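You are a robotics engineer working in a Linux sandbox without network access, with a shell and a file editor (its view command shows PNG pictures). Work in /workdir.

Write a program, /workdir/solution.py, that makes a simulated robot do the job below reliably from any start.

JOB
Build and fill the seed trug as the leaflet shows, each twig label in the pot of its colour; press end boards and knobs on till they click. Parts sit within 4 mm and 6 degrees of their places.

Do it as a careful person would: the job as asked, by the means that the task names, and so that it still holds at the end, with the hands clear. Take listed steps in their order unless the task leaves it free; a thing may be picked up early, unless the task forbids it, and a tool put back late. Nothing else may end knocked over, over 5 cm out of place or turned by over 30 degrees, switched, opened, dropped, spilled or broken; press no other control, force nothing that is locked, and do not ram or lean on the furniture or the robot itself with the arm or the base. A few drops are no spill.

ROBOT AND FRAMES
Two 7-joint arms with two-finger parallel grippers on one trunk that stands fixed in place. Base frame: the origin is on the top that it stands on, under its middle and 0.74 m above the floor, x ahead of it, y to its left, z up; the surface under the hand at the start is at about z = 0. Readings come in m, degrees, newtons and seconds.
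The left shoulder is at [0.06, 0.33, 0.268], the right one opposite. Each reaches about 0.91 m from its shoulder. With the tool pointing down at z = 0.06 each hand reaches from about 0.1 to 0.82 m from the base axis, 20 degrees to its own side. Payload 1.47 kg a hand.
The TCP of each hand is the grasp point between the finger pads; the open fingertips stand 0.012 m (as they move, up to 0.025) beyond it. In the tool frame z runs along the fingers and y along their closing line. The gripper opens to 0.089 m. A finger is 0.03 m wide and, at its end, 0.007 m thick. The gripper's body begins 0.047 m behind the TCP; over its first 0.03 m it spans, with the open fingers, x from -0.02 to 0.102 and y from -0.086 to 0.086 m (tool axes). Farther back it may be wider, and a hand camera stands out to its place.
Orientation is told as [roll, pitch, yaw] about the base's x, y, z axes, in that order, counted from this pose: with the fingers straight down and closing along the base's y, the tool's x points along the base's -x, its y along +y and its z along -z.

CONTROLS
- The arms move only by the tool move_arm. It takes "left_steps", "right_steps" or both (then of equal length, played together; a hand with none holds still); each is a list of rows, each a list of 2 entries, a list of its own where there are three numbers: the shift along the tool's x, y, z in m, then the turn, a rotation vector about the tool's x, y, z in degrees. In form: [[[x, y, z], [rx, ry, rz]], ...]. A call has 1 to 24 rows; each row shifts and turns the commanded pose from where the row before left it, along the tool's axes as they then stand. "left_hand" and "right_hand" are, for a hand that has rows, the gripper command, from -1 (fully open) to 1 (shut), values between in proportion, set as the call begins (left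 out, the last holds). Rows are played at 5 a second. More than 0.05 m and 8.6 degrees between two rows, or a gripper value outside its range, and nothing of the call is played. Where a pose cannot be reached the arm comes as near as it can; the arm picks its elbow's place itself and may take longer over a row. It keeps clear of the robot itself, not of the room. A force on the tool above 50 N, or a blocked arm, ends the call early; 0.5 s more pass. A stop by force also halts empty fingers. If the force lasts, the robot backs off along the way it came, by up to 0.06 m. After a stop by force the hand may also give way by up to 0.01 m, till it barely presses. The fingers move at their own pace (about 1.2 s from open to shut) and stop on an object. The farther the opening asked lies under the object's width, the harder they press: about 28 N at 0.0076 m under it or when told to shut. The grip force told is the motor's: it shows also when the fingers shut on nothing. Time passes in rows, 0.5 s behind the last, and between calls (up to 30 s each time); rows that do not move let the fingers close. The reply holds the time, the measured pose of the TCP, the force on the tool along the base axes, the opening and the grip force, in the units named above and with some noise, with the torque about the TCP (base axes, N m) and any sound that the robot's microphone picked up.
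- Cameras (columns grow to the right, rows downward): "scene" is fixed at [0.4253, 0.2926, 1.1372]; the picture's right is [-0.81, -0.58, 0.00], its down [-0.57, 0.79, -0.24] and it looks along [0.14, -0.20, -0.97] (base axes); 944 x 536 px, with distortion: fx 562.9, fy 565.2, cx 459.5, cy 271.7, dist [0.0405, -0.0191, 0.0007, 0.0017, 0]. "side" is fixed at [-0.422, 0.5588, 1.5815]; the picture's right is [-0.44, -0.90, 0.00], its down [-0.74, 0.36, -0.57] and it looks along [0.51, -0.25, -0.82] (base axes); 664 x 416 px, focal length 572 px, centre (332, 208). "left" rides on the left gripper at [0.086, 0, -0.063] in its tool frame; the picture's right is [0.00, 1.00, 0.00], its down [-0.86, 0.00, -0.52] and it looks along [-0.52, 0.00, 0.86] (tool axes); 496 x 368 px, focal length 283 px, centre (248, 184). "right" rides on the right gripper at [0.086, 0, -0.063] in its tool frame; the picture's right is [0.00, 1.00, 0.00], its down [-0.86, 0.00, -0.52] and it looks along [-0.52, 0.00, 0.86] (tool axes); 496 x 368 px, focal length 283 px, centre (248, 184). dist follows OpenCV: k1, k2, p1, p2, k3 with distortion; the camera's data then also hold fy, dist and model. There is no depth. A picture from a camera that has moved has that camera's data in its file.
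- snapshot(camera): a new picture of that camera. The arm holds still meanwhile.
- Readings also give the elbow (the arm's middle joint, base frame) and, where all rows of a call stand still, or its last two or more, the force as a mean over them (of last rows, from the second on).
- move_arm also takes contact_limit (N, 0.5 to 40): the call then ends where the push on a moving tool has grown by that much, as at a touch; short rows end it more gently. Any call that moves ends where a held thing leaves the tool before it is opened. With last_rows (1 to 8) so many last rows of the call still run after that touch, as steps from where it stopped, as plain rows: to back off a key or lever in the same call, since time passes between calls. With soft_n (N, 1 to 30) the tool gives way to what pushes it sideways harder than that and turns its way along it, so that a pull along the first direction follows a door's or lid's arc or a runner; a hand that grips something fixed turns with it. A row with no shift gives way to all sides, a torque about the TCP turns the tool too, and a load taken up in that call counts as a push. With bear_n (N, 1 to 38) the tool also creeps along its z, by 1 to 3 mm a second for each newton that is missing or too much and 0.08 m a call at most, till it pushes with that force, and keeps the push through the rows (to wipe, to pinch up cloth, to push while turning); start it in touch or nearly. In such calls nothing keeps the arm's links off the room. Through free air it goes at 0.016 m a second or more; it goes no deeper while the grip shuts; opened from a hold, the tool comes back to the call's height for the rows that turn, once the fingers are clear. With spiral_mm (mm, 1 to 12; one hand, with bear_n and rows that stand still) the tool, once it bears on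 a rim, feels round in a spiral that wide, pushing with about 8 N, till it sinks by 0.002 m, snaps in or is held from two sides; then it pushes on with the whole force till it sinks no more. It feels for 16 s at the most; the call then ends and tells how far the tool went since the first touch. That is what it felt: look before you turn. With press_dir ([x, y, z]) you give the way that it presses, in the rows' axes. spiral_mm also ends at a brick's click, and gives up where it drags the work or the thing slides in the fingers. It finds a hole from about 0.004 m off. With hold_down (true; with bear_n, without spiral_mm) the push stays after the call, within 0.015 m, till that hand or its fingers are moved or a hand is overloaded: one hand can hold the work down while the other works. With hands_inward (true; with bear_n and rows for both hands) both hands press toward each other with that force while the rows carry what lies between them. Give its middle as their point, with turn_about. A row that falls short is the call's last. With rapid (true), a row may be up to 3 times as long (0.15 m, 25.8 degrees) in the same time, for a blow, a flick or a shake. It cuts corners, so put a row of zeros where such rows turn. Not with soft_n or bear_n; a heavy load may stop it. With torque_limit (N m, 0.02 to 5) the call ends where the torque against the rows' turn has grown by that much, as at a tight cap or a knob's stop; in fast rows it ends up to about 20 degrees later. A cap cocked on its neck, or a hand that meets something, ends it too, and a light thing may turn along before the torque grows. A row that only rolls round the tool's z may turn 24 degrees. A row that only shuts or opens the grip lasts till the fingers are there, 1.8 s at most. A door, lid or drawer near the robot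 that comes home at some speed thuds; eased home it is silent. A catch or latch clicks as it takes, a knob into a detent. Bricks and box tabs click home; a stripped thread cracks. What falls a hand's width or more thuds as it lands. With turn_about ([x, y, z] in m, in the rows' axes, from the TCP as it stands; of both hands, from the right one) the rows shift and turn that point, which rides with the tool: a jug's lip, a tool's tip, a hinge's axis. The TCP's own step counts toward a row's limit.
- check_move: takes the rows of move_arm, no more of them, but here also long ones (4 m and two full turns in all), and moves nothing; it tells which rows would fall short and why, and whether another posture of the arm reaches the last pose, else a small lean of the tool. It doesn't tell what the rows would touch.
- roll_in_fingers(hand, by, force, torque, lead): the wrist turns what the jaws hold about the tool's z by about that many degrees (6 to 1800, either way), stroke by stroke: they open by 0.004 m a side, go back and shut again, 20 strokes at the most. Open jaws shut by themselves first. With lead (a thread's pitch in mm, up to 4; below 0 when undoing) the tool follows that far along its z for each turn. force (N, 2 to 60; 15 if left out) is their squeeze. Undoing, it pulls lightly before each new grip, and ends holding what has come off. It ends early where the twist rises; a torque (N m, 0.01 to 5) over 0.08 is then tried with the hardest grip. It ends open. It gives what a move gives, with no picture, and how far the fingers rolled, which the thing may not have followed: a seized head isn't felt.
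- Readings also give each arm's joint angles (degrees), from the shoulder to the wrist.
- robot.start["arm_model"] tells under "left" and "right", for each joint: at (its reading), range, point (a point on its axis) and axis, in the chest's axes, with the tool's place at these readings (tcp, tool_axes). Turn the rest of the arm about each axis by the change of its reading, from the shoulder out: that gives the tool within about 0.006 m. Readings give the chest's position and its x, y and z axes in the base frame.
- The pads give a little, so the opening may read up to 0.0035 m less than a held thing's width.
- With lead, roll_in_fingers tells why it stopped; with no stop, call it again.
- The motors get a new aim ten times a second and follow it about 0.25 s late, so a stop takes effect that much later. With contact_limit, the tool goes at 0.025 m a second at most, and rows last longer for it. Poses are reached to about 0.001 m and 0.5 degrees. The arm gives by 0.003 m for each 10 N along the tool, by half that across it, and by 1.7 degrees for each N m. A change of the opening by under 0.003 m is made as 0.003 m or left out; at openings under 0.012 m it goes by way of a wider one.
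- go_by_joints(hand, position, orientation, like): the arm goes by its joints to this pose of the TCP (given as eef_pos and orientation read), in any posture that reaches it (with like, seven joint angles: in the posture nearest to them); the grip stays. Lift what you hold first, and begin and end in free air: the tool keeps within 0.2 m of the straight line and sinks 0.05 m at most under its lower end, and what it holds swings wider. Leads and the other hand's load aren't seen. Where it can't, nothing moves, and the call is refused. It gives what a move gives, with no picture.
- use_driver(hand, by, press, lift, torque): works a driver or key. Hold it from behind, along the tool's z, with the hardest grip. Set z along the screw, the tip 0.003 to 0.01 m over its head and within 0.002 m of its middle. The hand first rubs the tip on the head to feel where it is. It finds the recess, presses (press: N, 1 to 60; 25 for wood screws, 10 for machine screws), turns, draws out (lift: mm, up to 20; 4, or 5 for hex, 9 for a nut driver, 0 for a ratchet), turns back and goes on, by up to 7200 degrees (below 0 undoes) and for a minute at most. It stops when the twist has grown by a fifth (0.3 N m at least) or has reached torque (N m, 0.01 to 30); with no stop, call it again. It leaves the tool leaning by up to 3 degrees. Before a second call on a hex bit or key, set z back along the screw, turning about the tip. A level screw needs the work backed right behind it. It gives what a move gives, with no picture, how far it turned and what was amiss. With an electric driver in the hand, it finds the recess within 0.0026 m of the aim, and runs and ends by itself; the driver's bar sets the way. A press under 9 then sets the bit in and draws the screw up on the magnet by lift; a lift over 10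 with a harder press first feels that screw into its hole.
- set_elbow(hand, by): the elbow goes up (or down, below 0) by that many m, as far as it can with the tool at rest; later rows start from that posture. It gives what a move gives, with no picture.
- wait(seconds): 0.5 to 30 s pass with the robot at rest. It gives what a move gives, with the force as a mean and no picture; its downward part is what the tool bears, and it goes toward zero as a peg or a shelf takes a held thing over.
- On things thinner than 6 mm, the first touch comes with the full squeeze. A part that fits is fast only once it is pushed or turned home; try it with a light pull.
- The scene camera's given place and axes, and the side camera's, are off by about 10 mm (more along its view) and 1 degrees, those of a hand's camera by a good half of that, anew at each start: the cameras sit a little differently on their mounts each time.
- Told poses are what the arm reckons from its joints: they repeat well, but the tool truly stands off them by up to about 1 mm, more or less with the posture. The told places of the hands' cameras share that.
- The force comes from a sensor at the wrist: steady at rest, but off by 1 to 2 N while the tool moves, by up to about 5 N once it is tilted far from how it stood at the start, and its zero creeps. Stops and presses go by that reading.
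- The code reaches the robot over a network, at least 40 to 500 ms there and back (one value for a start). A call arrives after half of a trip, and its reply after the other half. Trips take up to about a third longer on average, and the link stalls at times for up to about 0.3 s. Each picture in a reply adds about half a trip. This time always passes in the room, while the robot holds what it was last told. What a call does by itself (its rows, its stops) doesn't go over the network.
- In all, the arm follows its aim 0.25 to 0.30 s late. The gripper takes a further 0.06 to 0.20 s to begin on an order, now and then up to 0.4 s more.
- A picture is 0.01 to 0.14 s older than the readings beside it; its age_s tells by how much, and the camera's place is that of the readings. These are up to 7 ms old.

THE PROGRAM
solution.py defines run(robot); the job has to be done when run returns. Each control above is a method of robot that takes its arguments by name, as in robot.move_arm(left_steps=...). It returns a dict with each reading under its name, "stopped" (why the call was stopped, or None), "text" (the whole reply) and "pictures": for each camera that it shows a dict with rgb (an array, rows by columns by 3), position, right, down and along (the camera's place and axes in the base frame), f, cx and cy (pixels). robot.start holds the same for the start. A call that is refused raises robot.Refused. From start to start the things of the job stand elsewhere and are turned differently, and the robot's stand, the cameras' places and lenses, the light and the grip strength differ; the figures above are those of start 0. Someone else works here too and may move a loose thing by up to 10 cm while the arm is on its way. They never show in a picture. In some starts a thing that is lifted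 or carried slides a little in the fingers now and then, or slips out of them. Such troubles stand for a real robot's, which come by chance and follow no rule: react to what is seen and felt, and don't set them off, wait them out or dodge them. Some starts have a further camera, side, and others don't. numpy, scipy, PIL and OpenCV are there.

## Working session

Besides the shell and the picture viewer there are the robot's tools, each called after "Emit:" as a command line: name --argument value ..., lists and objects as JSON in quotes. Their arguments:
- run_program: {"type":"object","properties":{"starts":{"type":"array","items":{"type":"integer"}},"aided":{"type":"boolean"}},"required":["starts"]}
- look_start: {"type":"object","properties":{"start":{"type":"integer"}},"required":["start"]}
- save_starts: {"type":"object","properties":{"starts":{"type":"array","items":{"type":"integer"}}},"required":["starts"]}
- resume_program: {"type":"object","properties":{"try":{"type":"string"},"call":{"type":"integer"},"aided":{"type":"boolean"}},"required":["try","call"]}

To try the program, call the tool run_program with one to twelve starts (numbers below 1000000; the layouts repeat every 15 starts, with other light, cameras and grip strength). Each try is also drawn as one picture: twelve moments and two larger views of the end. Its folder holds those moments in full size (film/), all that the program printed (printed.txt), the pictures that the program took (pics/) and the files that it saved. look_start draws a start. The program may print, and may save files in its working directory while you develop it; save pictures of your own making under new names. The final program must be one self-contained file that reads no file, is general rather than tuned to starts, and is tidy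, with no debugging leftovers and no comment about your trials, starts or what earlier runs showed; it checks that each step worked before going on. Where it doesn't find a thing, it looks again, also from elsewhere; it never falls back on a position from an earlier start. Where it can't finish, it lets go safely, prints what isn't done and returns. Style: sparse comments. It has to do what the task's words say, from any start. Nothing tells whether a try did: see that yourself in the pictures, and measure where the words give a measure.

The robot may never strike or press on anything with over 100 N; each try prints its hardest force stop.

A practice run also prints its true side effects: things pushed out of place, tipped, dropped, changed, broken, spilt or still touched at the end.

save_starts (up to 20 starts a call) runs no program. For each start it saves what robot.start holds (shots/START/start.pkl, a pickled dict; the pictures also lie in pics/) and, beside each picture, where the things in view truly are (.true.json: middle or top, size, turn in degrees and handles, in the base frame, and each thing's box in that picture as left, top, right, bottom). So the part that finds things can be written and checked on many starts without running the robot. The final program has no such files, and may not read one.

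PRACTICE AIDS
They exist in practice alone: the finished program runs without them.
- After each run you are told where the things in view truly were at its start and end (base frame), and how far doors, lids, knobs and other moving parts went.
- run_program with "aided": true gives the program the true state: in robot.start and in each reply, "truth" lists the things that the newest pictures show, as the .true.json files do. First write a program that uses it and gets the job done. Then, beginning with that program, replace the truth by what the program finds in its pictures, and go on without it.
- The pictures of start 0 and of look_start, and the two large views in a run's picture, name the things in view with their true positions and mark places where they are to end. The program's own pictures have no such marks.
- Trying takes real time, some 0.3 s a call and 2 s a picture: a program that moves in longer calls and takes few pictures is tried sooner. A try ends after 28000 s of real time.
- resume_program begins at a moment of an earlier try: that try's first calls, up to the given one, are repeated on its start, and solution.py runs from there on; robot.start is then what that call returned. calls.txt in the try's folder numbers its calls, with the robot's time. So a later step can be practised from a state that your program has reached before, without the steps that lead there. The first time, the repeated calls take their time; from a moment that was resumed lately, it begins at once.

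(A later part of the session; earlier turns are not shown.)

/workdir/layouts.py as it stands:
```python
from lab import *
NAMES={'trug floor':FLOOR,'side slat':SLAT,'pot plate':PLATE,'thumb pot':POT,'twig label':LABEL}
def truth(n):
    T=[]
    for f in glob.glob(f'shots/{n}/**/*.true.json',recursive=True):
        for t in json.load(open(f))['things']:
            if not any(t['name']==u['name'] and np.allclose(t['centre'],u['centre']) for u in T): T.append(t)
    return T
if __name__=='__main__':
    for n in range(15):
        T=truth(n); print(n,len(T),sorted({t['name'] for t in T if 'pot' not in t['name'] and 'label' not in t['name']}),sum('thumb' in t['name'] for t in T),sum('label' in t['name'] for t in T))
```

```bash
cd /workdir && cat src/80_job.py
```

```text
# ---------------------------------------------------------------- the job

GATES = {END: [0.019], SLAT: [0.042], PLATE: [0.125, 0.026], POT: [0.032], LABEL: [0.043], HANDLE: [0.028],
         KNOB: [0.016]}
SEATED = {END: 0.004, SLAT: 0.003, PLATE: 0.003, POT: 0.004, LABEL: 0.008, HANDLE: 0.003, KNOB: 0.005}


class Awkward(Trouble):
    """A part cannot be put in as it is held."""


class Place:
    """Where a part is to go: a seat in the frame of what will carry it, or a pose on the table."""

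    def __init__(self, shape, carrier, seat, colour=""):
        self.shape, self.carrier, self.seat, self.colour = shape, carrier, seat, colour
        self.gates = GATES[shape] if carrier else [0.015]
        self.thing = None
        self.loose = bool(carrier) and carrier.shape is FLOOR and shape in PUSHES

    def __str__(self):
        return f"{self.colour} {self.shape.name}".strip()

    @property
    def pose(self):
        return self.carrier.pose @ self.seat if self.carrier else self.seat

    def fits(self, thing):
        pose = nearest_turn(self.pose, thing.shape, thing.pose)
        off = np.linalg.norm(apply(pose, thing.shape.heart) - apply(thing.pose, thing.shape.heart))
        leeway = 1.6 if thing.shape is LABEL else 1.0
        return off < 0.0035 * leeway and angle_between(pose, thing.pose) < 5 * leeway


def leaflet_steps(floor, pots):
    return [*[Place(END, floor, flat(x, 0, 0.014, 90)) for x in (-0.105, 0.105)],
            *[Place(SLAT, floor, shift(0, y, 0.0155)) for y in (0.0702, -0.0702)],
            Place(PLATE, floor, shift(z=0.032)),
            *[Place(POT, floor, shift(x * MM, y * MM, 0.014), colour) for colour, (x, y) in POT_PLACES.items()],
            *[Place(LABEL, pots[colour], shift(z=0.012), colour) for colour in POT_PLACES],
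            Place(HANDLE, floor, shift(z=0.126)),
            *[Place(KNOB, floor, shift(x, 0, 0.138)) for x in (-0.105, 0.105)]]


class Job:
    def __init__(self, robot):
        self.bench = Bench(robot)
        self.steps = []

    def prepare(self):
        """Surveys the table; the trug's back is the side that faces the leaflet, or away from the robot."""
        bench = self.bench
        bench.survey()
        floor = bench.all_of(FLOOR)[0]
        back = bench.all_of(LEAFLET)[0].pose[:3, 1] + [1, 0, 0]
        if floor.pose[:3, 1] @ back < 0:
            floor.move(floor.pose @ turn("z", 180))
        self.steps = leaflet_steps(floor, {pot.colour: pot for pot in bench.all_of(POT)})

    # ------------------------------------------------------------ planning

    def resting_places(self, thing, *further):
        """Places at which a part can be put down for a while, the handiest first."""
        bench, shape = self.bench, thing.shape
        yield from (Place(shape, rack, seat) for rack, seat in bench.free_seats(shape))
        for hand in bench.hands:
            if not hand.held:
                hand.park()
        spots, bare = bench.picture().bare_table()
        obstacles = join([bench.obstacles(thing), MAST, *[hand.arm.column for hand in bench.hands]])
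        for rest in [rest for rest in RESTS[shape] if shape is not PLATE or not rest[2, 3]] + list(further):
            yaws = range(0, 360, 30) if shape.repeat or lean_of(rest) > 1 else [0]
            poses = np.array([flat(*spot, yaw) @ rest for spot in spots[bare > 0.035][::23] for yaw in yaws])
            points = shape.edges["point"][:60] @ poses[:, :3, :3].transpose(0, 2, 1) + poses[:, None, :3, 3]
            cells = np.rint((points[..., :2] - spots[0, :2]) / 0.005).astype(int) @ [1, len(np.unique(spots[:, 0]))]
            margin = bare[cells.clip(0, len(bare) - 1)].min(1)
            poses, margin = poses[margin > 0.015], margin[margin > 0.015]
            reach = np.min([np.linalg.norm(poses[:, :2, 3] - hand.arm.shoulder[:2], axis=1) for hand in bench.hands], 0)
            costs = (abs(reach - 0.5) + 0.2 * np.linalg.norm(poses[:, :3, 3] - thing.pose[:3, 3], axis=1)
                     - 3 * np.minimum(margin, 0.06) + 0.05 * CHANCE.random(len(poses)))
            for pose in poses[np.argsort(costs)[:60]]:
                if gaps_at(shape.boxes, pose, obstacles, 0.02)[0] > 0.012:
                    yield Place(shape, None, pose)

    def access(self, thing, pose=None):
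        """How a thing can be left at a pose, or taken where it is."""
        return Access(thing, thing.pose if pose is None else pose, self.bench.obstacles(thing), pose is None)

    def stopover(self, source, target):
        """A plan that brings a thing to where it is handier for the target, or more upright; and that place."""
        hands, thing = self.bench.hands, source.thing
        if source.open_to(hands):
            for stop in self.resting_places(thing):
                plan = best_plan(hands, source, self.access(thing, stop.pose))
                if plan and (lean_of(thing.pose) - 45 > lean_of(stop.pose) > 45
                             or best_plan(hands, Access(thing, stop.pose, target.obstacles, True), target)):
                    return plan, stop
        return None

    def plan_for(self, things, place):
        """The best plan to bring one of the things to the place, or else to a stopover; and where it leads."""
        pairs = [(self.access(thing), self.access(thing, place.pose)) for thing in things]
        plan = cheapest(best_plan(self.bench.hands, *pair) for pair in pairs)
        move = (plan, place) if plan else next(filter(None, (self.stopover(*pair) for pair in pairs)), None)
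        if not move:
            raise Trouble(f"no way to take the {place}")
        return move

    def stand_for(self, hand, place):
        """Where the hand has to be to leave its part at the place, as it holds it now."""
        for grace in (0.0, 0.002):
            access = Access(hand.held, place.pose, self.bench.obstacles(hand.held), grace=grace)
            stands = access.stands(hand, hand.grasp_as_held())
            if stands:
                return min(stands, key=lambda stand: stand.cost + abs(stand.joints - hand.joints).max() / 400)
        return None

    # ------------------------------------------------------------ taking

    def confirm(self, hand, thing):
        """Makes sure by the hand's own camera that the thing is where the hand is heading."""
        bench, believed = self.bench, thing.pose
        view, whole = bench.picture(hand), thing.carrier or thing
        if whole not in bench.notice([view]):
            bench.lose(whole)
        elif not bench.place_by_sight(thing, [view], NUDGED):
            bench.lose(thing)
        if bench.lost or apart(thing.pose, believed) > 0.006:
            raise Trouble(f"the {thing} is not where it was")

    def reach_down(self, hand, thing, grasp, stand):
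        """Comes down on a thing, with a look from above and another from just over it; returns the tool's goal."""
        def goal():
            return nearest_turn(thing.pose, thing.shape, stand.part) @ grasp.entry

        hand.set_opening(grasp.wide)
        hand.approach(stand)
        self.confirm(hand, thing)
        top = thing.boxes().corners()[..., 2].max()
        over = np.clip(top + 0.008 - finger_boxes(grasp.wide).at(goal()).bottom().min(), 0.008, stand.rise * 0.8)
        way = straight(hand.pose, raised(goal(), stand.rise * 0.9), 0.01)
        touched = hand.follow(way + straight(way[-1], raised(goal(), over), 0.005), contact_limit=4)
        if not touched:
            self.confirm(hand, thing)
            way = straight(hand.pose, raised(goal(), over * 0.8), 0.005)
            touched = hand.follow(way + straight(way[-1], goal(), 0.003), contact_limit=3)
        if touched and not hand.is_at(goal(), 0.002):
            hand.failed.append(hand.arm.solve(stand.above)[0][0])
            raise Trouble(f"the fingers met something by the {thing}")
        return goal()

    def pick(self, plan):
        hand, thing, grasp = plan.hand, plan.thing, plan.grasp
        hand.arrive(self.reach_down(hand, thing, grasp, plan.take), 0.0013)
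        hand.set_opening(0.0)
        if abs(hand.opening - grasp.width + MM) > 0.004:
            hand.set_opening(grasp.wide)
            self.bench.lose(thing)
            raise Trouble(f"the fingers missed the {thing}")
        thing.move(nearest_turn(thing.pose, thing.shape, plan.take.part))
        hand.take(thing, grasp)
        hand.withdraw()
        self.sight_held(hand)

    # ------------------------------------------------------------ putting

    def post_watcher(self, hand, place, stand):
        """Brings the other hand's camera to where it sees the held part go in; returns the hands that see it."""
        thing, bench = hand.held, self.bench
        poses = [raised(stand.part, height) for height in place.gates]
        points = np.concatenate([apply(pose, thing.shape.edges["point"][:60]) for pose in poses])
        others = hand.body() + hand.body(stand.joints)

        def broadside(lenses):
            sight = unit(lenses[:, :3, 3] - points.mean(0))
            return 0.4 + abs(sight @ stand.tool[:3, 1])

        watcher = bench.go_to_look(bench.viewpoints(hand.other, points, (0.17, 0.22, 0.28, 0.36), (20, 32, 45, 58),
                                                    broadside, others, [thing]))
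        return [watcher, hand] if watcher else [hand]

    def sight_held(self, hand, eyes=None, carrier=None):
        """Measures how the part sits in the fingers, and where it is against what is to carry it."""
        thing, bench = hand.held, self.bench
        views = [bench.picture(one) for one in eyes or [hand]]
        if carrier and carrier not in bench.notice(views):
            bench.lose(carrier)
            raise Trouble(f"the {carrier} is not where it was")
        hand.sight_load(views)
        if carrier:
            fit(views, {thing: hand.grip_slack(), carrier: NUDGED}, bench.things, (2.5, 1.5), axes={thing: hand.pose})
            hand.grip = inverse(hand.pose) @ thing.pose
        return views

    def tool_for(self, hand, place, height=0.0):
        thing = hand.held
        return nearest_turn(raised(place.pose, height), thing.shape, thing.pose) @ inverse(hand.grip)

    def line_up(self, hand, place, gate, eyes):
        """Brings the held part by sight to a height right over its seat."""
        for _ in range(4):
            self.sight_held(hand, eyes, place.carrier)
            goal = self.tool_for(hand, place, gate)
            aside = np.linalg.norm((goal - hand.pose)[:2, 3]) + angle_between(hand.pose, goal) / 600
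            off = np.hypot(aside, (goal - hand.pose)[2, 3])
            if aside > 0.012:
                raise Trouble(f"the {hand.held} is no longer over its place")
            if off > 0.0012:
                level = raised(goal, max(hand.pose[2, 3] - goal[2, 3], 0) * 0.8)
                way = straight(hand.pose, level, 0.005) if off > 0.01 else [hand.pose]
                hand.follow(way + straight(way[-1], goal, 0.005), contact_limit=6)
            if off < 0.004:
                break

    def height(self, hand, place):
        return hand.held.pose[2, 3] - place.pose[2, 3]

    def lower(self, hand, place, height, enough):
        """Lowers the held part to a height over its seat, feeling round for the way in if it catches."""
        for catches in range(3):
            step = 0.002 if self.height(hand, place) - height < 0.05 else 0.004
            goal = raised(hand.pose, height - self.height(hand, place)) if catches else self.tool_for(hand, place, height)
            hand.glide(goal, step, contact_limit=5)
            if self.height(hand, place) > enough and catches < 2:
                hand.bear(9, spiral=3 * catches)
            if self.height(hand, place) <= enough:
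                return True
        return False

    def insert(self, hand, place, eyes):
        gates = place.gates
        stages = [(gate, below, below + 0.004) for gate, below in zip(gates, gates[1:])]
        stages.append((gates[-1], -0.003, SEATED[place.shape]))
        for _ in range(3):
            for gate, below, enough in stages:
                if self.height(hand, place) > gate - 0.004:
                    self.line_up(hand, place, gate, eyes)
                if not self.lower(hand, place, below, enough):
                    break
            else:
                return
            hand.glide(raised(hand.pose, gate + 0.002 - self.height(hand, place)), 0.005)
        raise Awkward(f"the {hand.held} does not go in")

    def press(self, hand, forces):
        """Bears down ever harder till there is a click."""
        clicks = self.bench.clicks
        for force in forces:
            if self.bench.clicks == clicks:
                hand.bear(force)

    def check(self, place, views):
        """Looks whether a part that was let go sits in its place, from further sides while there is doubt."""
        bench, thing = self.bench, place.thing
        slack = {thing: SETTLED, **({place.carrier: NUDGED} if place.carrier else {})}
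        for heights, enough in ((None, 0.45), ((30, 45), 0.4), ((60, 75), 0.3)):
            if heights:
                with contextlib.suppress(Barred):
                    views = [*views, bench.look_at(outline_points(thing), (0.2, 0.26, 0.34), heights, but=[thing])]
            thing.move(nearest_turn(place.pose, thing.shape, thing.pose))
            fit(views, slack, bench.things, (6, 4, 2.5, 1.5))
            shows = support(views, [thing], bench.things)[0] > enough
            if shows and place.fits(thing):
                return thing.move(nearest_turn(place.pose, thing.shape, thing.pose))
        place.thing = None
        if not shows:
            bench.lose(thing)
        raise Trouble(f"the {thing} does not sit right")

    def put(self, hand, place):
        thing, bench = hand.held, self.bench
        stand = self.stand_for(hand, place)
        if not stand:
            raise Awkward(f"the {thing} cannot be put in as it is held")
        hand.approach(stand)
        eyes = self.post_watcher(hand, place, stand)
        clicks = bench.clicks
        self.insert(hand, place, eyes)
        if place.loose:
            self.press(hand, (12, 17, 21, 25) if bench.clicks == clicks else ())
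            place.loose = bench.clicks == clicks
        hand.held, place.thing = None, thing
        thing.rest_on(place.carrier)
        thing.move(nearest_turn(place.pose, thing.shape, thing.pose))
        hand.set_opening(hand.grasp.loose)
        hand.withdraw()
        self.check(place, [bench.picture(one) for one in eyes])

    def set_down(self, hand):
        """Puts the held part down anywhere, at worst just as it hangs in the fingers."""
        lowest = (hand.held.boxes() + finger_boxes(hand.grasp.loose).at(hand.pose)).bottom().min()
        for place in self.resting_places(hand.held, shift(*-hand.held.pose[:2, 3], 0.002 - lowest) @ hand.held.pose):
            if self.stand_for(hand, place):
                return self.put(hand, place)
        raise Trouble(f"no place to put the {hand.held} down")

    def push_home(self, place):
        """Presses on a part's top with shut fingers till it clicks."""
        bench, thing = self.bench, place.thing
        access = self.access(thing)
        plan = cheapest(Plan(thing, hand, push, stand, stand) for hand in bench.hands for push in PUSHES[thing.shape]
                        for stand in access.stands(hand, push))
        if not plan:
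            raise Trouble(f"no way to press the {thing}")
        hand, clicks = plan.hand, bench.clicks
        hand.set_opening(0.0)
        hand.approach(plan.take)
        hand.glide(raised(plan.take.tool, 0.008), 0.005, contact_limit=5)
        hand.glide(raised(plan.take.tool, -0.006), 0.002, contact_limit=5)
        self.press(hand, (14, 20, 26, 32, 38))
        place.loose = bench.clicks == clicks
        hand.withdraw()
        if place.loose:
            raise Trouble(f"the {thing} did not click")

    # ------------------------------------------------------------ the steps

    def recover(self, place):
        """Gets the hands into the clear and finds what has gone astray."""
        for hand in self.bench.hands:
            hand.withdraw()
        for thing in list(self.bench.lost):
            self.bench.locate(thing, [(place.carrier, place.seat)] * (thing.shape is place.shape))

    def advance(self, place, things):
        """Makes the next move toward having a part fast in its place."""
        holder = next((hand for hand in self.bench.hands if hand.held), None)
        if place.thing:
            self.push_home(place)
        elif holder:
            try:
                self.put(holder, place)
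            except Awkward as trouble:
                print(f"{place}: {trouble}")
                self.set_down(holder)
        elif any(map(place.fits, things)):
            place.thing = next(filter(place.fits, things))
            place.thing.rest_on(place.carrier)
        else:
            plan, stop = self.plan_for(things, place)
            self.pick(plan)
            if stop is not place:
                self.put(plan.hand, stop)

    def parts_for(self, place):
        done = [step.thing for step in self.steps]
        return [thing for thing in self.bench.things + self.bench.lost
                if thing.shape is place.shape and thing.colour == place.colour and thing not in done]

    def mount(self, place, things):
        """Gets one of the things into the place, whatever goes wrong on the way."""
        for _ in range(16):
            try:
                self.recover(place)
                self.advance(place, things)
            except Trouble as trouble:
                print(f"{place}: {trouble}")
            if place.thing and not place.loose:
                return
        raise Trouble(f"gave up on the {place}")

    def fetch_early(self):
        """Brings nearer what could not be reached past the half-built trug."""
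        bench = self.bench
        for k, place in enumerate(self.steps):
            gone = [thing for step in self.steps[:k + 1] for thing in bench.all_of(step.shape)]
            later = join([bench.obstacles(*gone), *[step.shape.boxes.at(step.pose) for step in self.steps[:k]]])
            for thing in self.parts_for(place):
                if not Access(thing, thing.pose, later, True).open_to(bench.hands):
                    move = self.stopover(self.access(thing), Access(thing, place.pose, later))
                    if move:
                        self.mount(move[1], [thing])

    def inspect(self):
        """Looks the finished trug over from two sides."""
        bench, floor = self.bench, self.bench.all_of(FLOOR)[0]
        points, parts = outline_points(*floor.with_load()), floor.with_load()
        views = [bench.look_at(points, (0.27, 0.34, 0.42), (35, 45, 55), but=parts,
                               merit=lambda lenses: 1.2 + lenses[:, :3, 2] @ floor.pose[:3, 1] * side)
                 for side in (1, -1)]
        bench.notice(views)
        for place in self.steps:
            try:
                self.check(place, views)
            except Trouble as trouble:
                print(f"{place}: {trouble}")

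    def undone(self):
        return [place for place in self.steps if not place.thing or place.loose]

    def build(self):
        self.prepare()
        self.fetch_early()
        for _ in range(3):
            for place in self.undone():
                self.mount(place, self.parts_for(place))
            self.inspect()
            if not self.undone():
                break

    def finish(self):
        """Puts down what is still held and takes the hands away."""
        for hand in self.bench.hands:
            with contextlib.suppress(Trouble):
                if hand.held:
                    self.set_down(hand)
        for hand in self.bench.hands * 2:
            with contextlib.suppress(Trouble):
                hand.park()


def run(robot):
    job = Job(robot)
    try:
        job.build()
    except Trouble as trouble:
        print(f"Stopped: {trouble}.")
    job.finish()
    if not job.steps:
        print("Not done: no part of the trug is built.")
    elif job.undone():
        print("Not done: " + ", ".join(map(str, job.undone())) + ".")
    else:
        print("The trug is built and filled.")
```

```bash
cd /workdir && cat dev/00_log.py dev/exp.py dev/cfg.py dev/drop.py; head -c 600 dev/floors.py; echo; cat brief.sh L.sh ed.py; ls runs | tail -30
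```

```text
# ======== development only
import time as _time, pickle as _pickle, traceback as _tb
_T0=_time.time()
def pz(p): return '(%.1f %.1f %.1f y%.1f l%.1f)'%(*(p[:3,3]*1e3),yaw_of(p),lean_of(p))
def dz(a,b):
    d=untwist(inverse(a)@b); return '[%.1f %.1f %.1f | %.1f %.1f %.1f]'%(*(d[:3]*1e3),*np.degrees(d[3:]))
_LOG=[]; _TRUTH={}
def offsets(upto=10**9):
    """latest true offsets (mm, floor frame) of the parts that are near a seat"""
    last={}; fl=None
    for c in sorted(_TRUTH):
        if c>upto: break
        fl=next((t for t in _TRUTH[c] if t[0]=='trug floor'),fl)
        if not fl: continue
        F=inverse(flat(*fl[1][:2],0,fl[2]))
        for n,p,yaw,tilt in _TRUTH[c]:
            key=next((k for k in ('end board','slat','plate','thumb pot','label','handle','knob') if k in n and 'rack' not in n and 'holder' not in n),None)
            if not key or p is None: continue
            seats={'end board':[(x,0,74.5) for x in(105,-105)],'slat':[(0,y,32.5) for y in(70.2,-70.2)],'plate':[(0,0,35)],'thumb pot':[(*q,37) for q in POT_PLACES.values()],'label':[(*q,70) for q in POT_PLACES.values()],'handle':[(0,0,132)],'knob':[(x,0,148) for x in(105,-105)]}[key]
            d=apply(F,p)*1e3-np.array(seats); k=np.linalg.norm(d,axis=1).argmin()
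            if np.linalg.norm(d[k])<15: last[key,k]=(c,n,d[k],tilt)
    return last
def verdict():
    L=offsets()
    if not L: return
    o=[]
    for key in ('end board','slat','plate','thumb pot','label','handle','knob'):
        V=[v for (k,_),v in L.items() if k==key]
        o.append('%s x%d'%(key[-5:].strip(),len(V))+(' %.1f/%.0f'%(max(np.linalg.norm(v[2]) for v in V),max(v[3] or 0 for v in V)) if V else ''))
    print('TRUE',', '.join(o))
def log(*a):
    _LOG.append('%3d %s'%(Spy.calls,' '.join(map(str,a))))
    if len(_LOG)%20==0: flush()
def flush(): open('log.txt','w').write('\n'.join(_LOG)+'\n')
class Spy:
    calls=0; pics=[]
    def __init__(s,r): s.r=r; s.start=r.start; s.Refused=r.Refused
    def __getattr__(s,m):
        def f(**k):
            Spy.calls+=1
            try: o=getattr(s.r,m)(**k)
            except s.Refused as e: log('REFUSED',m,e); raise
            if m=='snapshot':
                T=o.get('truth') or []; T=T['things'] if isinstance(T,dict) else T
                _TRUTH[Spy.calls]=[(t['name'],t.get('centre') or t.get('top'),t.get('yaw'),t.get('tilt')) for t in T]; return o
            h=k.get('hand') or ('left' if 'left_steps' in k else 'right')
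            if m=='check_move': log('check',o['text']); return o
            extra=[l for l in o['text'].split('\n') if not l.startswith(('left_','right_','time','chest','left joints','right joints','stops so'))]
            log('  .',m[:4],h[0],len(k.get(h+'_steps',[])),' '.join(f'{a[:5]}={b:.2g}' for a,b in k.items() if isinstance(b,(int,float))),'t%.0f'%o['time'],
                (np.array(o[h+'_eef_pos'])*1e3).round(1).tolist(),'F',o[h+'_ft_force'],'w%.1f'%(o[h+'_grip_width']*1e3),'q',np.round(o[h+'_joint angles']).astype(int).tolist(),'miss%.0f'%abs(np.subtract(k['like'],o[h+'_joint angles'])).max() if 'like' in k else '',' | '.join(extra).replace('the force on the tool changed by as much as was asked; the commanded pose now lies on the row\'s line, as far along as the tool got','TOUCH')[:300])
            return o
        return f
def _draw(view,things,S=2):
    im=cv2.resize((255*(view.rgb/255)**.75).astype(np.uint8),None,fx=S,fy=S,interpolation=cv2.INTER_CUBIC)
    for t in things:
        e,o=view.visible_edges(t,solids(things,t))
        for u,k in zip((view.project(e['point'])+.5)*S-.5,o):
            cv2.circle(im,(int(round(u[0])),int(round(u[1]))),1,(255,0,255) if k else (0,255,255),-1)
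    return im
def _freeze(bench):
    return dict(things=[(t.shape.name,t.pose,t.colour,bench.things.index(t.carrier) if t.carrier in bench.things else -1,t.tints) for t in bench.things],
        cams={h.name:(h.camera.pose,h.camera.table) for h in bench.hands}|{'scene':(bench.scene.pose,bench.scene.table)},
        held={h.name:(bench.things.index(h.held),h.grip,h.held_width) for h in bench.hands if h.held},grasps={h.name:dict(vars(h.grasp)) for h in bench.hands if h.held},berth=bench.berth,
        state={k:v for k,v in bench.state.items() if k not in('pictures','truth','text')})
def _thaw(bench,d):
    shapes={s.name:s for s in (FLOOR,END,SLAT,PLATE,HANDLE,POT,LABEL,KNOB,END_RACK,SLAT_RACK,HOLDER,LEAFLET)}
    bench.things=[Thing(shapes[n],p) for n,p,*_ in d['things']]
    for t,(n,p,c,k,ti) in zip(bench.things,d['things']):
        t.colour,t.tints=c,list(ti)
        if k>=0: t.rest_on(bench.things[k])
    for h in bench.hands:
        h.camera.pose,h.camera.table=d['cams'][h.name]
        h.held=None
        if h.name in d['held']: k,h.grip,h.held_width=d['held'][h.name]; h.held=bench.things[k]
        if h.name in d.get('grasps',{}): h.grasp=Grasp.__new__(Grasp); vars(h.grasp).update(d['grasps'][h.name])
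    bench.scene.pose,bench.scene.table=d['cams']['scene']; bench.berth=d['berth']
_SNAPS={}
_pic=Bench.picture
def _picture(self,hand=None):
    v=_pic(self,hand); v.call=Spy.calls; v.name=hand.name if hand else 'scene'
    _SNAPS[Spy.calls]=(v.name,_freeze(self)); log('PIC',v.name); return v
Bench.picture=_picture
def _wrap(cls,name,show):
    f=getattr(cls,name)
    def g(self,*a,**k):
        t=_time.process_time(); r=f(self,*a,**k); m=show(self,r,*a,**k)
        if m: log(name,m,'cpu%.1f'%(_time.process_time()-t))
        return r
    setattr(cls,name,g)
_wrap(Bench,'find_again',lambda s,r,t,*a,**k:f'{t} {r} {pz(t.pose)}')
_wrap(Bench,'take_stock',lambda s,r,*v:s.missing() and 'missing '+str([m.name for m in s.missing()]))
_wrap(Bench,'calibrate',lambda s,r,v:f'{bool(r)} '+' '.join(dz(np.eye(4),c.pose) for c in [h.camera for h in s.hands]+[s.scene])+' nudges '+' '.join(dz(np.eye(4),x.nudge) for x in r or []))
_wrap(Hand,'route',lambda s,r,g,t:t and r is None and 'NONE')
_wrap(Hand,'explore',lambda s,r,*a:f'{r and len(r)}')
def dump(bench):
    flush(); _pickle.dump(_TRUTH,open('truth.pkl','wb')); _pickle.dump((_SNAPS,_freeze(bench)),open('snaps.pkl','wb'))
    print('real %.0f s cpu %.0f s'%(_time.time()-_T0,_time.process_time()))
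_wrap(Bench,'adjust',lambda s,r,v:' '.join(dz(np.eye(4),c.pose) for c in [h.camera for h in s.hands]+[s.scene])+' sup '+' '.join('%.2f'%support([x],s.things,s.things)[0] for x in v))
_wrap(Bench,'make_sure_of',lambda s,r,sh:f'{sh.name} {pz(s.all_of(sh)[0].pose)}')
_sh=Job.sight_held
def _sh2(s,hand,eyes=None,carrier=None):
    f=carrier.pose if carrier else None;v=_sh(s,hand,eyes,carrier);T=s.bench.things
    log('HELD',hand.held,'slide',dz(np.eye(4),hand.grip@hand.grasp.pose),'sup',[np.round(support([x],[hand.held],T),2).tolist() for x in v],*(['carrier',dz(f,carrier.pose),[np.round(support([x],carrier.with_load(),T),2).tolist() for x in v]] if carrier else []));return v
Job.sight_held=_sh2
_wrap(Job,'plan_for',lambda s,r,t,p:f'{r[0].thing} {r[0].hand.name} tilt {180-lean_of(r[0].grasp.pose):.0f} cost {r[0].cost:.1f} {pz(r[0].thing.pose)} '+('' if r[1] is p else 'VIA '+pz(r[1].pose)))
_wrap(Job,'post_watcher',lambda s,r,*a:len(r)<2 and 'NOWATCH')
_wrap(Job,'insert',lambda s,r,h,p,e:'LEFT '+dz(s.tool_for(h,p),h.pose))
_wrap(Bench,'spot',lambda s,r,t,*a:f'{t} '+' '.join('%.2f %s'%(x[0],pz(x[1])) for x in r[:3]))
_wrap(Bench,'bears_out',lambda s,r,t,v:f'{t} {r} {pz(t.pose)}')
_fits=Place.fits
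def _fits2(s,t):
    r=_fits(s,t)
    if apart(s.pose,t.pose)<.03: log('FITS',t,r,dz(nearest_turn(s.pose,t.shape,t.pose),t.pose))
    return r
Place.fits=_fits2
_print=print
def _say(*a):
    log('SAY',*a)
    if a!=_say.last: _print(Spy.calls,*a)
    _say.last=a
_say.last=None
_run=run; _Job=Job; _J=[]
def Job(r):
    _J.append(_Job(r)); return _J[0]
_wrap(_Job,'prepare',lambda s,r:_pickle.dump(_freeze(s.bench),open('world.pkl','wb')))
_wrap(_Job,'inspect',lambda s,r:'done')
def run(robot):
    try:
        _run(Spy(robot)); _J[0].bench.picture(); verdict()
    except Exception: print(_tb.format_exc()[-700:])
    dump(_J[0].bench)
_L={(LABEL,1):0,(LABEL,3):25,(LABEL,5):10,(KNOB,1):40,(KNOB,2):0,(POT,2):20}
DROPS={0:_L,1:_L,6:{(END,1):0,(END,2):12,'stop':2},9:{(END,1):10,(END,2):25,'stop':2},4:{(SLAT,1):0,(SLAT,2):20,'stop':4},10:{(SLAT,1):10,(SLAT,2):0,'stop':4}}

def _layout(robot):
    fl=[t for t in (robot.start['truth']['things'] if isinstance(robot.start['truth'],dict) else robot.start['truth']) if t['name']=='trug floor']
    return min(range(15),key=lambda n:np.hypot(*np.subtract(FLOORS[n],fl[0]['centre'][:2]))) if fl else -1
_pick=_Job.pick; _count={}; _rng=np.random.default_rng(int(_time.time()*1e3)%100000)
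def _pick2(s,plan):
    _pick(s,plan); t,h=plan.thing,plan.hand
    if not hasattr(s,'cfg'): s.cfg=DROPS.get(_layout(s.bench.robot),{})
    if getattr(t,'was',0): return
    t.was=1; _count[t.shape]=n=_count.get(t.shape,0)+1; tilt=s.cfg.get((t.shape,n))
    if tilt is None: return
    a=_rng.uniform(0,2*np.pi); ax=np.array([np.cos(a),np.sin(a),0]) if t.shape not in (END,SLAT) else t.pose[:3,0]*_rng.choice([-1,1])
    P=raised(plan.take.tool,_rng.uniform(.04,.06)); P[:3,:3]=Rotation.from_rotvec(ax*np.radians(tilt)).as_matrix()@P[:3,:3]
    h.glide(P,contact_limit=5); h.held=None; h.set_opening(h.opening+.03); h.way_out=plan.take.above[2,3]; s.bench.lose(t)
    raise Trouble(f'DROPPED {t} tilt {tilt}')
_Job.pick=_pick2
_steps=leaflet_steps
def leaflet_steps(*a):
    cfg=DROPS.get(_layout(_J[0].bench.robot),{}); return _steps(*a)[:cfg.get('stop')]
FLOORS= [[0.509, 0.02], [0.496, 0.037], [0.486, 0.024], [0.456, 0.104], [0.475, 0.032], [0.425, -0.017], [0.488, 0.124], [0.444, 0.221], [0.59, 0.025], [0.491, 0.013], [0.486, 0.111], [0.434, -0.116], [0.478, 0.019], [0.601, 0.01], [0.491, 0.181]]

#!/bin/bash
grep -E "plan_for|LEFT|FITS|SAY|HELD|spot|bears_out|NOWATCH|explore|heard|find_again|NONE|left the|missing|spira|REFUSED" runs/$1*/log.txt | sed -E 's/np.float64\(([0-9]\.[0-9]{0,2})[0-9]*\)/\1/; s/ cpu[0-9.]+//' | cut -c1-${2:-170}
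#!/bin/bash
# L.sh RUN from to [width]
awk -v a=$2 -v b=$3 '($1>=a && $1<=b)' runs/$1*/log.txt | sed -E 's/ cpu[0-9.]+//; s/\(the readings are.*//; s/; the commanded.*//; s/stopped in row [0-9]+ \([a-z]+ hand\): //; s/ +\. +/ /; s/, /,/g; s/ +/ /g' | { if [ -z "$Q" ]; then sed -E 's/q \[[^]]*\] ?//'; else cat; fi; } | cut -c1-${4:-170}
def sub(f,a,b,n=1):
    import glob
    f=glob.glob(f'/workdir/src/{f}*')[0] if f[0].isdigit() else f
    s=open(f).read(); assert a in s,(f,a); assert n==0 or s.count(a)==n,(f,a,s.count(a)); open(f,'w').write(s.replace(a,b))
def span(f,a,b,new):
    """replace from the start of a up to the start of b"""
    import glob
    f=glob.glob(f'/workdir/src/{f}*')[0] if f[0].isdigit() else f
    s=open(f).read(); i=s.index(a); j=s.index(b,i+1) if b else len(s); open(f,'w').write(s[:i]+new+s[j:])
019_start2
019_start3
019_start4
019_start5
019_start6
019_start8
020_start30
020_start31
020_start33
020_start34
021_start33
022_start35
022_start36
022_start37
022_start38
022_start39
022_start40
022_start41
022_start42
022_start43
022_start44
023_start0
023_start1
023_start10
023_start32
023_start35
023_start38
023_start4
023_start6
023_start9
```

```bash
cd /workdir && cat t_sim.py t_k.py; cat t_v.py t_y.py; cat lab.py
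```

```text
"""kinematic simulation of the job on a surveyed world (no pictures, no contact)"""
import lab
from t_map import *
G=vars(lab); _thaw=lab._thaw
class Fake:
    class Refused(Exception): pass
    def __init__(s):
        s.st={k:v for k,v in ST0.items() if k!='pictures'}; s.start=s.st; s.q={}; s.w={}; s.P={}; s.t=0; s.worst=[]; s.n=0
    def setup(s,b):
        s.b=b; s.h={h.name:h for h in b.hands}
        for h in b.hands: s.put(h.name,h.parked.copy()); s.st[h.name+'_grip_width']=FULL_OPENING
    def put(s,n,q,P=None):
        P=s.h[n].arm.tool(q)[0] if P is None else P; s.P[n]=P; R=P@inverse(FINGERS_DOWN)
        s.st.update({n+'_joint angles':list(q),n+'_eef_pos':P[:3,3].tolist(),n+'_orientation':Rotation.from_matrix(R[:3,:3]).as_euler('xyz',degrees=True).tolist(),'stopped':None,'text':''})
    def go_by_joints(s,hand,like,**k):
        s.t+=.85+abs(np.subtract(like,s.st[hand+'_joint angles'])).max()/52; s.n+=1; s.put(hand,np.array(like)); return s.st
    def move_arm(s,**k):
        n='left' if 'left_steps' in k else 'right'; P=s.P[n]; h=s.h[n]; s.n+=1
        for a,r in k[n+'_steps']:
            assert np.linalg.norm(a)<.05 and np.linalg.norm(r)<8.6
            P=P@twist([*a,*np.radians(r)]); s.t+=.2
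        q,f=h.arm.solve(P)
        if not f[0]: log('IKFAIL',pz(P),q.round())
        s.put(n,q[0],P)
        if n+'_hand' in k:
            w=(1-k[n+'_hand'])/2*FULL_OPENING; s.st[n+'_grip_width']=max(w,s.closing if w==0 else 0)
        if k.get('bear_n',0)>20: s.st['text']='snap'
        return s.st
class FV:
    def __init__(s,b): s.b=b
    def bare_table(s):
        spots=grid(*TABLE,0.005); ok=(abs(spots[:,1])<.39)&(spots[:,0]<.98); ok&=~(s.b.taken()+s.b.body()).hide(np.array([.42,.29,1.14]),spots+[0,0,.001])
        ok=np.pad(ok.reshape(len(np.unique(spots[:,1])),-1).astype(np.uint8),1); return spots,.005*cv2.distanceTransform(ok,cv2.DIST_L2,5)[1:-1,1:-1].ravel()
def simulate(n,prep=None,only=None):
    r=Fake(); j=Job(r); b=j.bench; _thaw(b,pickle.load(open(f'worlds/{n}.pkl','rb'))); r.setup(b); b.survey=lambda:None; j.prepare()
    b.picture=lambda h=None:FV(b); j.confirm=j.sight_held=j.check=lambda *a:None
    pk=j.pick
    def pick(p): r.closing=p.grasp.width; pk(p)
    j.pick=pick; G['_LOG'].clear(); t0=time.time()
    try:
        if prep: prep(j)
        else: j.fetch_early()
        for st in j.steps if only is None else only(j): j.mount(st,j.parts_for(st))
        for h in b.hands: h.park()
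    except Trouble as e: log('SAY END',e)
    return j,r,list(G['_LOG']),time.time()-t0
G['flush']=lambda:None; G['print']=lambda *a:log('SAY',*a)
def report(n,L,r,dt):
    o=[]
    for l in L:
        w=l.split()
        if w[1]=='plan_for':
            m=l.split(' tilt ')[1].split()
            if float(m[2])>5 or 'VIA' in l: o.append(l[13:].split(' (')[0].replace('tilt ','t').replace('cost ','c')+(' VIA'+l.split('VIA')[1][:14] if 'VIA' in l else ''))
        elif 'SAY' in l or 'explore' in l or 'NOWATCH' in l or 'IKFAIL' in l: o.append(l[4:].upper())
    o=[k if n==1 else f'{k} x{n}' for k,n in __import__('collections').Counter(o).items()]
    sys.stdout.write(f'{n}: {r.n} calls {r.t:.0f}s robot, {dt:.0f}s cpu | '+'; '.join(o)[:420]+'\n'); sys.stdout.flush()
if __name__=='__main__':
    for n in map(int,sys.argv[1:]):
        j,r,L,dt=simulate(n); report(n,L,r,dt)
from t_sim import *
w=lambda *a:sys.stdout.write(' '.join(map(str,a))+'\n')
def prep(j):
    for st in j.steps[:-2]:
        t=j.parts_for(st)[0]; t.rest_on(st.carrier); t.move(st.pose); st.thing=t; st.loose=False
_r=Hand.route
def route(s,goal,th):
    x=_r(s,goal,th); w(s.name,s.held,s.joints.round(),goal.round(),x and len(x),s.other.is_parked()) if x is None or goal[0]>80 else 0; return x
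Hand.route=route
G['CHANCE']=np.random.default_rng(int(sys.argv[1]));j,r,L,dt=simulate(2,prep,lambda j:j.steps[-2:]); report(2,L,r,dt)
"""t_v.py RUN call[:after] ...  overlays the belief (at that call, or at a later picture) on the pictures"""
from lab import *
r=Run(sys.argv[1]); ims=[]; S=float(os.environ.get('S',1.3))
for c in sys.argv[2:]:
    c,_,w=c.partition(':'); v=r.view(int(c),w if w=='final' else int(w) if w and w!='x' else None)
    ims.append(draw(v,[] if w=='x' else r.bench.things,1.0 if v.size[0]>600 else S))
sheet(ims,'v/a.png',cols=int(os.environ.get('C',2)) if len(ims)>1 else 1)
"""t_y.py RUN,what,call,call.. zoom on a named thing"""
from lab import *
ims=[]
for a in sys.argv[1:]:
    name,what,*cs=a.split(','); r=Run(name)
    for c in cs:
        c,_,w=c.partition(':'); c=int(c); v=r.view(c,int(w) if w else None); b=r.bench; t=[t for t in b.things if str(t)==what.replace('_',' ')][0]
        p=v.project(apply(t.pose,t.shape.edges['point'])); m=(p.min(0)+p.max(0))/2; R=int(os.environ.get('R',75)); m=m.clip(R,v.size-R)
        S=165/R
        im=cv2.resize((255*(v.rgb/255)**.7).astype(np.uint8),None,fx=S,fy=S,interpolation=cv2.INTER_CUBIC)
        e,o=v.visible_edges(t,solids(b.things,t))
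        for u in (v.project(e['point'])+.5)*S-.5: cv2.circle(im,(int(round(u[0])),int(round(u[1]))),1,(255,0,255),-1)
        ims.append(im[int((m[1]-R)*S):int((m[1]-R)*S)+330,int((m[0]-R)*S):int((m[0]-R)*S)+330]); print(c,np.round(support([v],[t],b.things),2),end=' ')
sheet(ims,'v/a.png',cols=4)
import sys,time,json,glob,pickle,os
exec(open('/workdir/main.py').read()); exec(open('/workdir/dev/00_log.py').read())
from PIL import Image
from tools import load_cam,sheet
ST0=pickle.load(open('/workdir/shots/0/start.pkl','rb'))
def body_of(st,q=None):
    out=[MAST]
    for h in HANDS:
        arm=Arm(st['arm_model'][h],st['chest position'])
        j=st[h+'_joint angles'] if q is None else q[h]
        out+=arm.links(j)+[arm.column,hand_boxes(FULL_OPENING).at(arm.tool(j))]
    return join(out)
def draw(view,things,S=1.0,crop=None,gamma=0.75,body=False):
    im=cv2.resize((255*(view.rgb/255)**gamma).astype(np.uint8),None,fx=S,fy=S,interpolation=cv2.INTER_CUBIC)
    if body:
        m=cv2.resize(view.free_of(view.body),im.shape[1::-1],interpolation=cv2.INTER_NEAREST)
        im[cv2.morphologyEx(m,cv2.MORPH_GRADIENT,np.ones((2,2)))>0]=(255,255,0)
    for t in things:
        e,o=view.visible_edges(t,solids(things,t))
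        for u,k in zip((view.project(e['point'])+.5)*S-.5,o):
            cv2.circle(im,(int(round(u[0])),int(round(u[1]))),int(S>=1.9),(255,0,255) if k else (0,255,255),-1)
    if crop: im=im[max(0,int(crop[1]*S)):int(crop[3]*S),max(0,int(crop[0]*S)):int(crop[2]*S)]
    return im
class Run:
    """Replays the pictures of a run offline."""
    class Refused(Exception): pass
    def __init__(s,name):
        s.dir=glob.glob(f'/workdir/runs/{name}*')[0]; s.snaps,s.final=pickle.load(open(s.dir+'/snaps.pkl','rb')); s.start=ST0
        s.files=sorted(f for f in glob.glob(s.dir+'/pics/*.png') if not os.path.basename(f).startswith('000'))
        s.files.sort(key=lambda f:int(os.path.basename(f).split('_')[0])); s.calls=sorted(s.snaps); s.bench=Bench(s)
    def snapshot(s,camera): return {'pictures':{camera:load_cam(s.files[s.calls.index(s.call)])}}
    def view(s,call,world=None):
        s.call=call; name,d=s.snaps[call]; b=s.bench
        if world!='keep': _thaw(b,d if world is None else s.final if world=='final' else s.snaps[world][1])
        b.state=d['state']
        return _pic(b,next((h for h in b.hands if h.name==name),None))
def residuals(pairs,things,round_=False,reach=2.5):
    """pairs: (view,thing). Prints the median outward miss (mm) of each edge."""
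    G={}
    for v,t in pairs:
        e,o=v.visible_edges(t,solids(things,t))
        if not len(e): continue
        px,n,w=v.match(e,o,reach); d=np.linalg.norm(e['point']-v.eye,axis=1)
        m=((px-v.project(e['point']))*n).sum(1)*d/v.lens[0,0]*1e3; l=placed(e,inverse(t.pose))
        for q,al,f,oo,mm,ww,dd in zip(l['point']*1e3,l['along'],l['faces'],o,m,w,d):
            if ww<.3 or dd>.4: continue
            if round_: key=('ring' if abs(al[2])<.01 else 'side',round(float(q[2]),1),round(float(np.hypot(*q[:2])),1),'out' if oo else 'in')
            else: key=tuple('*' if abs(a)>.1 else str(round(abs(x) if i<2 else x,1)) for i,(x,a) in enumerate(zip(q,al)))+('out' if oo else 'in',)
            G.setdefault(key,[]).append(mm)
    for k in sorted(G):
        if len(G[k])>=10: print(k,len(G[k]),'%.2f ±%.2f'%(np.median(G[k]),1.5*np.median(abs(G[k]-np.median(G[k])))),end=' ; ')
    print()
__all__=[k for k in list(globals()) if not k.startswith('__')]
```

```bash
cd /workdir && grep -n "SAY\|fell short\|REFUSED" runs/023_start32/log.txt | head; cat runs/023_start32/printed.txt | head -20; grep -n "plan_for" runs/023_start32/log.txt | tail -18 | cut -c1-160
```

```text
460:381 REFUSED go_by_joints it found no way there; nothing moved
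red pot: the red pot is not where it was
green pot: the green pot slipped out of the left hand
green label: the green label is no longer over its place
knob: no free way for the left arm
knob: the left arm fell short
knob: the left arm fell short
knob: the left arm fell short
knob: the left arm fell short
knob: the left arm fell short
knob: the left arm fell short
knob: the left arm fell short
knob: the left arm fell short
knob: the left arm fell short
knob: the left arm fell short
knob: the left arm fell short
knob: the left arm fell short
knob: the left arm fell short
knob: the left arm fell short
knob: the left arm fell short
Stopped: gave up on the knob.
748:613 plan_for handle right tilt 20 cost 1.8 (835.4 -155.4 -0.0 y173.3 l0.0)  cpu0.1
777:636 plan_for knob left tilt 0 cost 1.8 (161.3 -158.7 -0.1 y1.2 l0.0)  cpu2.3
817:668 plan_for knob left tilt 50 cost 8.6 (218.8 -319.2 0.0 y2.0 l0.0)  cpu0.9
824:672 plan_for knob left tilt 60 cost 10.5 (218.8 -319.2 0.0 y2.0 l0.0)  cpu0.9
832:679 plan_for knob left tilt 60 cost 10.2 (219.3 -320.4 0.0 y2.0 l0.0)  cpu0.9
838:684 plan_for knob left tilt 60 cost 10.2 (219.5 -320.2 0.1 y2.0 l0.0)  cpu0.9
844:689 plan_for knob left tilt 60 cost 10.2 (219.7 -320.5 0.1 y2.0 l0.0)  cpu1.0
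850:694 plan_for knob left tilt 60 cost 10.2 (219.4 -320.3 0.1 y2.0 l0.0)  cpu0.8
856:699 plan_for knob left tilt 60 cost 10.2 (219.5 -320.5 0.2 y2.0 l0.0)  cpu0.9
862:704 plan_for knob left tilt 60 cost 10.2 (219.4 -320.3 0.2 y2.0 l0.0)  cpu0.9
868:709 plan_for knob left tilt 60 cost 10.2 (219.5 -320.4 0.3 y2.0 l0.0)  cpu0.8
875:715 plan_for knob left tilt 60 cost 10.2 (219.4 -320.5 0.3 y2.0 l0.0)  cpu0.9
880:719 plan_for knob left tilt 60 cost 10.2 (219.6 -320.3 0.3 y2.0 l0.0)  cpu0.9
886:724 plan_for knob left tilt 60 cost 10.2 (219.5 -320.2 0.4 y2.0 l0.0)  cpu0.9
892:729 plan_for knob left tilt 60 cost 10.2 (219.3 -320.3 0.4 y2.0 l0.0)  cpu0.9
898:734 plan_for knob left tilt 60 cost 10.2 (219.5 -320.2 0.4 y2.0 l0.0)  cpu0.9
904:739 plan_for knob left tilt 60 cost 10.2 (219.2 -320.4 0.5 y2.0 l0.0)  cpu0.8
910:744 plan_for knob left tilt 60 cost 10.2 (219.4 -320.2 0.5 y2.0 l0.0)  cpu0.9
```

```bash
cd /workdir && Q=1 ./L.sh 023_start32 668 690 260
```

```text
668 PIC left
668 FITS knob True [-0.4 0.1 -0.5 | -0.3 1.6 -0.0]
668 plan_for knob left tilt 50 cost 8.6 (218.8 -319.2 0.0 y2.0 l0.0) 
669 move l 1 left_=0.11 t1311 [591.3,29.1,204.5] F [0.2,-0.4,-0.2] w39.1 q [29,29,1,82,0,70,8] 
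670 go_b r 0 t1314 [347.7,-56.3,441.3] F [-0.5,0.9,0.2] w88.8 q [51,-36,9,130,-39,64,-109] miss0 
671 go_b r 0 t1317 [446.2,-451.0,348.4] F [0.2,0.5,-0.1] w88.8 q [-11,-21,4,122,-20,73,-55] miss1 
672 go_b r 0 t1320 [163.6,-718.6,276.6] F [0.4,0.5,0.2] w88.8 q [-74,-6,-1,114,0,82,0] miss1 
672 explore None
672 route NONE
672 plan_for knob left tilt 60 cost 10.5 (218.8 -319.2 0.0 y2.0 l0.0) 
673 go_b l 0 t1342 [236.4,-218.1,237.9] F [-0.9,-1.1,-0.2] w39.1 q [88,9,-4,140,37,-32,-20] miss2 
674 go_b l 0 t1343 [194.4,-236.5,167.4] F [-0.9,-1.0,0.1] w39.1 q [90,22,0,137,37,-42,-14] miss3 
675 go_b l 0 t1344 [210.9,-304.8,76.5] F [-1.1,-1.0,-0.1] w39.1 q [89,45,-3,118,30,-44,-8] miss1 
676 PIC left
677 move l 10 conta=4 t1347 [212.2,-305.6,75.5] F [-1.1,-1.2,0.0] w39.1 q [89,45,-3,118,30,-44,-8] left hand out of reach,approached as far as the arm can: row 4 (row 4: the arm would meet the robot's body; short by 0.004 m and 0.0 degrees)
678 PIC left
679 move l 18 conta=3 t1348 [212.2,-305.6,75.5] F [-1.1,-1.2,-0.1] w39.1 q [89,45,-3,118,30,-44,-8] left hand out of reach,approached as far as the arm can: row 2 (row 2: the arm would meet the robot's body; short by 0.004 m and 0.0 degrees)
679 plan_for knob left tilt 60 cost 10.2 (219.3 -320.4 0.0 y2.0 l0.0) 
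680 move l 4 conta=4 t1351 [211.0,-305.5,77.8] F [-0.9,-1.2,0.0] w39.1 q [90,45,-3,118,31,-43,-9] 
681 PIC left
682 move l 10 conta=4 t1353 [211.0,-305.6,75.5] F [-1.0,-1.0,0.0] w39.1 q [90,45,-3,118,31,-44,-9] left hand out of reach,approached as far as the arm can: row 4 (row 4: the arm would meet the robot's body; short by 0.004 m and 0.0 degrees)
683 PIC left
684 move l 18 conta=3 t1354 [211.0,-305.6,75.5] F [-1.0,-1.1,0.0] w39.1 q [90,45,-3,118,31,-44,-9] left hand out of reach,approached as far as the arm can: row 2 (row 2: the arm would meet the robot's body; short by 0.004 m and 0.0 degrees)
684 plan_for knob left tilt 60 cost 10.2 (219.5 -320.2 0.1 y2.0 l0.0) 
685 move l 4 conta=4 t1357 [212.5,-305.3,77.5] F [-1.1,-1.2,-0.1] w39.1 q [89,45,-3,118,30,-44,-8] 
686 PIC left
687 move l 10 conta=4 t1359 [211.4,-305.6,75.0] F [-1.1,-1.1,-0.1] w39.1 q [89,45,-3,118,30,-44,-8] left hand out of reach,approached as far as the arm can: row 4 (row 4: the arm would meet the robot's body; short by 0.004 m and 0.0 degrees)
688 PIC left
689 move l 18 conta=3 t1360 [211.5,-305.6,75.0] F [-1.1,-1.2,-0.1] w39.1 q [89,45,-3,118,30,-44,-8] left hand out of reach,approached as far as the arm can: row 2 (row 2: the arm would meet the robot's body; short by 0.004 m and 0.0 degrees)
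689 plan_for knob left tilt 60 cost 10.2 (219.7 -320.5 0.1 y2.0 l0.0) 
690 move l 4 conta=4 t1363 [212.8,-306.7,78.3] F [-1.0,-1.0,-0.2] w39.1 q [89,45,-3,118,31,-44,-8] 
```

```bash
cd /workdir && ls runs/023_start32 runs/023_start32/film | head -50
```

```text
runs/023_start32:
calls.txt
film
film.png
log.txt
pics
printed.txt
snaps.pkl
solution.py
truth.pkl
world.pkl

runs/023_start32/film:
00_0s.png
01_45s.png
02_112s.png
03_172s.png
04_275s.png
05_382s.png
06_587s.png
07_756s.png
08_933s.png
09_1092s.png
10_1343s.png
11_1444s.png
```

View /workdir/runs/023_start32/film/11_1444s.png

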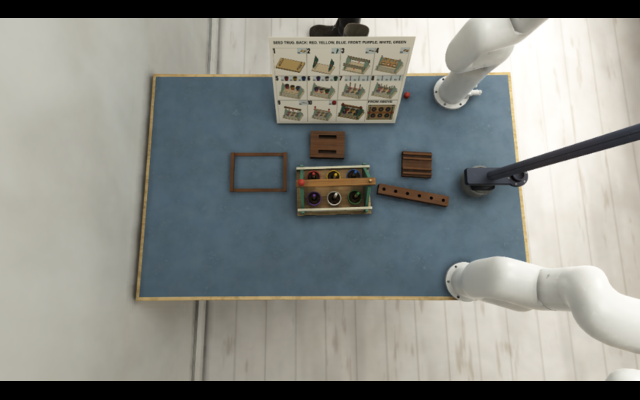

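View /workdir/runs/023_start32/film/10_1343s.png

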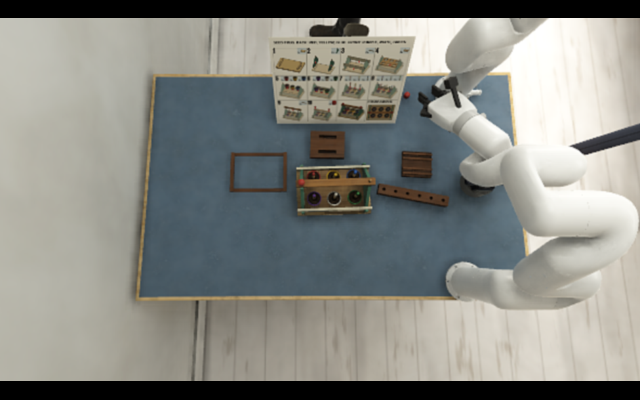

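```bash
cd /workdir && cat t_x.py; grep -h -o "would meet[^;]*" runs/*/log.txt | sort | uniq -c; cat t_map.py | head -30
```

```text
from lab import *
import re
r=Run('022_start37'); b=r.bench; H={h.name[0]:h for h in b.hands}
for f in sorted(glob.glob('runs/0[12][0-9]*/log.txt')):
    q={}; seen=[]
    for l in open(f):
        m=re.match(r' *(\d+) +\. (\w+) ([lr]) .* w([\d.]+) q (\[[^\]]*\])',l)
        if not m: continue
        q[m[3]]=(np.array(eval(m[5]),float),float(m[4])/1e3)
        if 'would meet' in l and len(q)==2:
            h=H[m[3]]; o=h.other; Q,w=q[m[3]]; Qo,wo=q[o.name[0]]; P=h.arm.tool(Q)[0]
            if any(apart(P,p)<.03 for p in seen): continue
            seen.append(P)
            mine=dict(zip(['l1','l3','l4','l5'],h.arm.links(Q)),fing=finger_boxes(w).at(P),palm=PALM.at(P),cam=CAMERA_BODY.at(P))
            th=dict(zip(['l1','l3','l4','l5'],o.arm.links(Qo)),col=o.arm.column,hand=hand_boxes(wo).at(o.arm.tool(Qo)),mast=MAST,own=h.arm.column)
            g=sorted((a.gaps(c,.2).min(),k,j) for k,a in mine.items() for j,c in th.items() if (k,j)!=('l1','own'))[:3]
            print(f[5:16],m[1],m[3],(P[:3,3]*1e3).round().astype(int),'parked' if abs(Qo-o.parked).max()<8 else 'out',' '.join('%s-%s %.0f'%(k,j,x*1e3) for x,k,j in g),re.search('would meet[^|(]*',l)[0][11:50])
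     26 would meet the other arm
     30 would meet the robot's body
from lab import *
from layouts import truth
def load(n):
    b=Bench(type('R',(),{'start':dict(ST0)})); d=pickle.load(open(f'worlds/{n}.pkl','rb')); _thaw(b,d); return b
COL={'red':(255,0,0),'yellow':(230,200,0),'blue':(0,0,255),'purple':(160,0,200),'white':(200,200,200),'green':(0,160,0)}
def plan_view(b,S=380,extra=()):
    W,H=int(.96*S),int(1.15*S); im=np.full((H,W,3),255,np.uint8)
    P=lambda p:np.stack([(.48-p[...,1])*S,(1.02-p[...,0])*S],-1).astype(np.int32)
    def dr(bx,c):
        for k in bx.corners(): cv2.polylines(im,[cv2.convexHull(P(k))],True,c,1)
    dr(MAST+b.hands[0].arm.column+b.hands[1].arm.column,(120,120,120))
    for t in b.things: dr(t.boxes(),COL.get(t.colour,{KNOB:(255,0,100),END:(0,100,60),LEAFLET:(180,180,180),FLOOR:(0,0,0)}.get(t.shape,(160,100,30))))
    for bx,c in extra: dr(bx,c)
    return im
if __name__=='__main__':
    ims=[]
    for n in range(15):
        b=load(n); im=plan_view(b,330); cv2.putText(im,str(n),(4,16),0,.6,(0,0,0),2); ims.append(im)
        fl=[t for t in truth(n) if t['name']=='trug floor']; L=b.all_of(LEAFLET)[0]
        print(n,fl and fl[0]['yaw'],pz(b.all_of(FLOOR)[0].pose),pz(L.pose))
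    cv2.imwrite('v/a.png',np.vstack([np.hstack(ims[i:i+5]) for i in (0,5,10)])[...,::-1])
```

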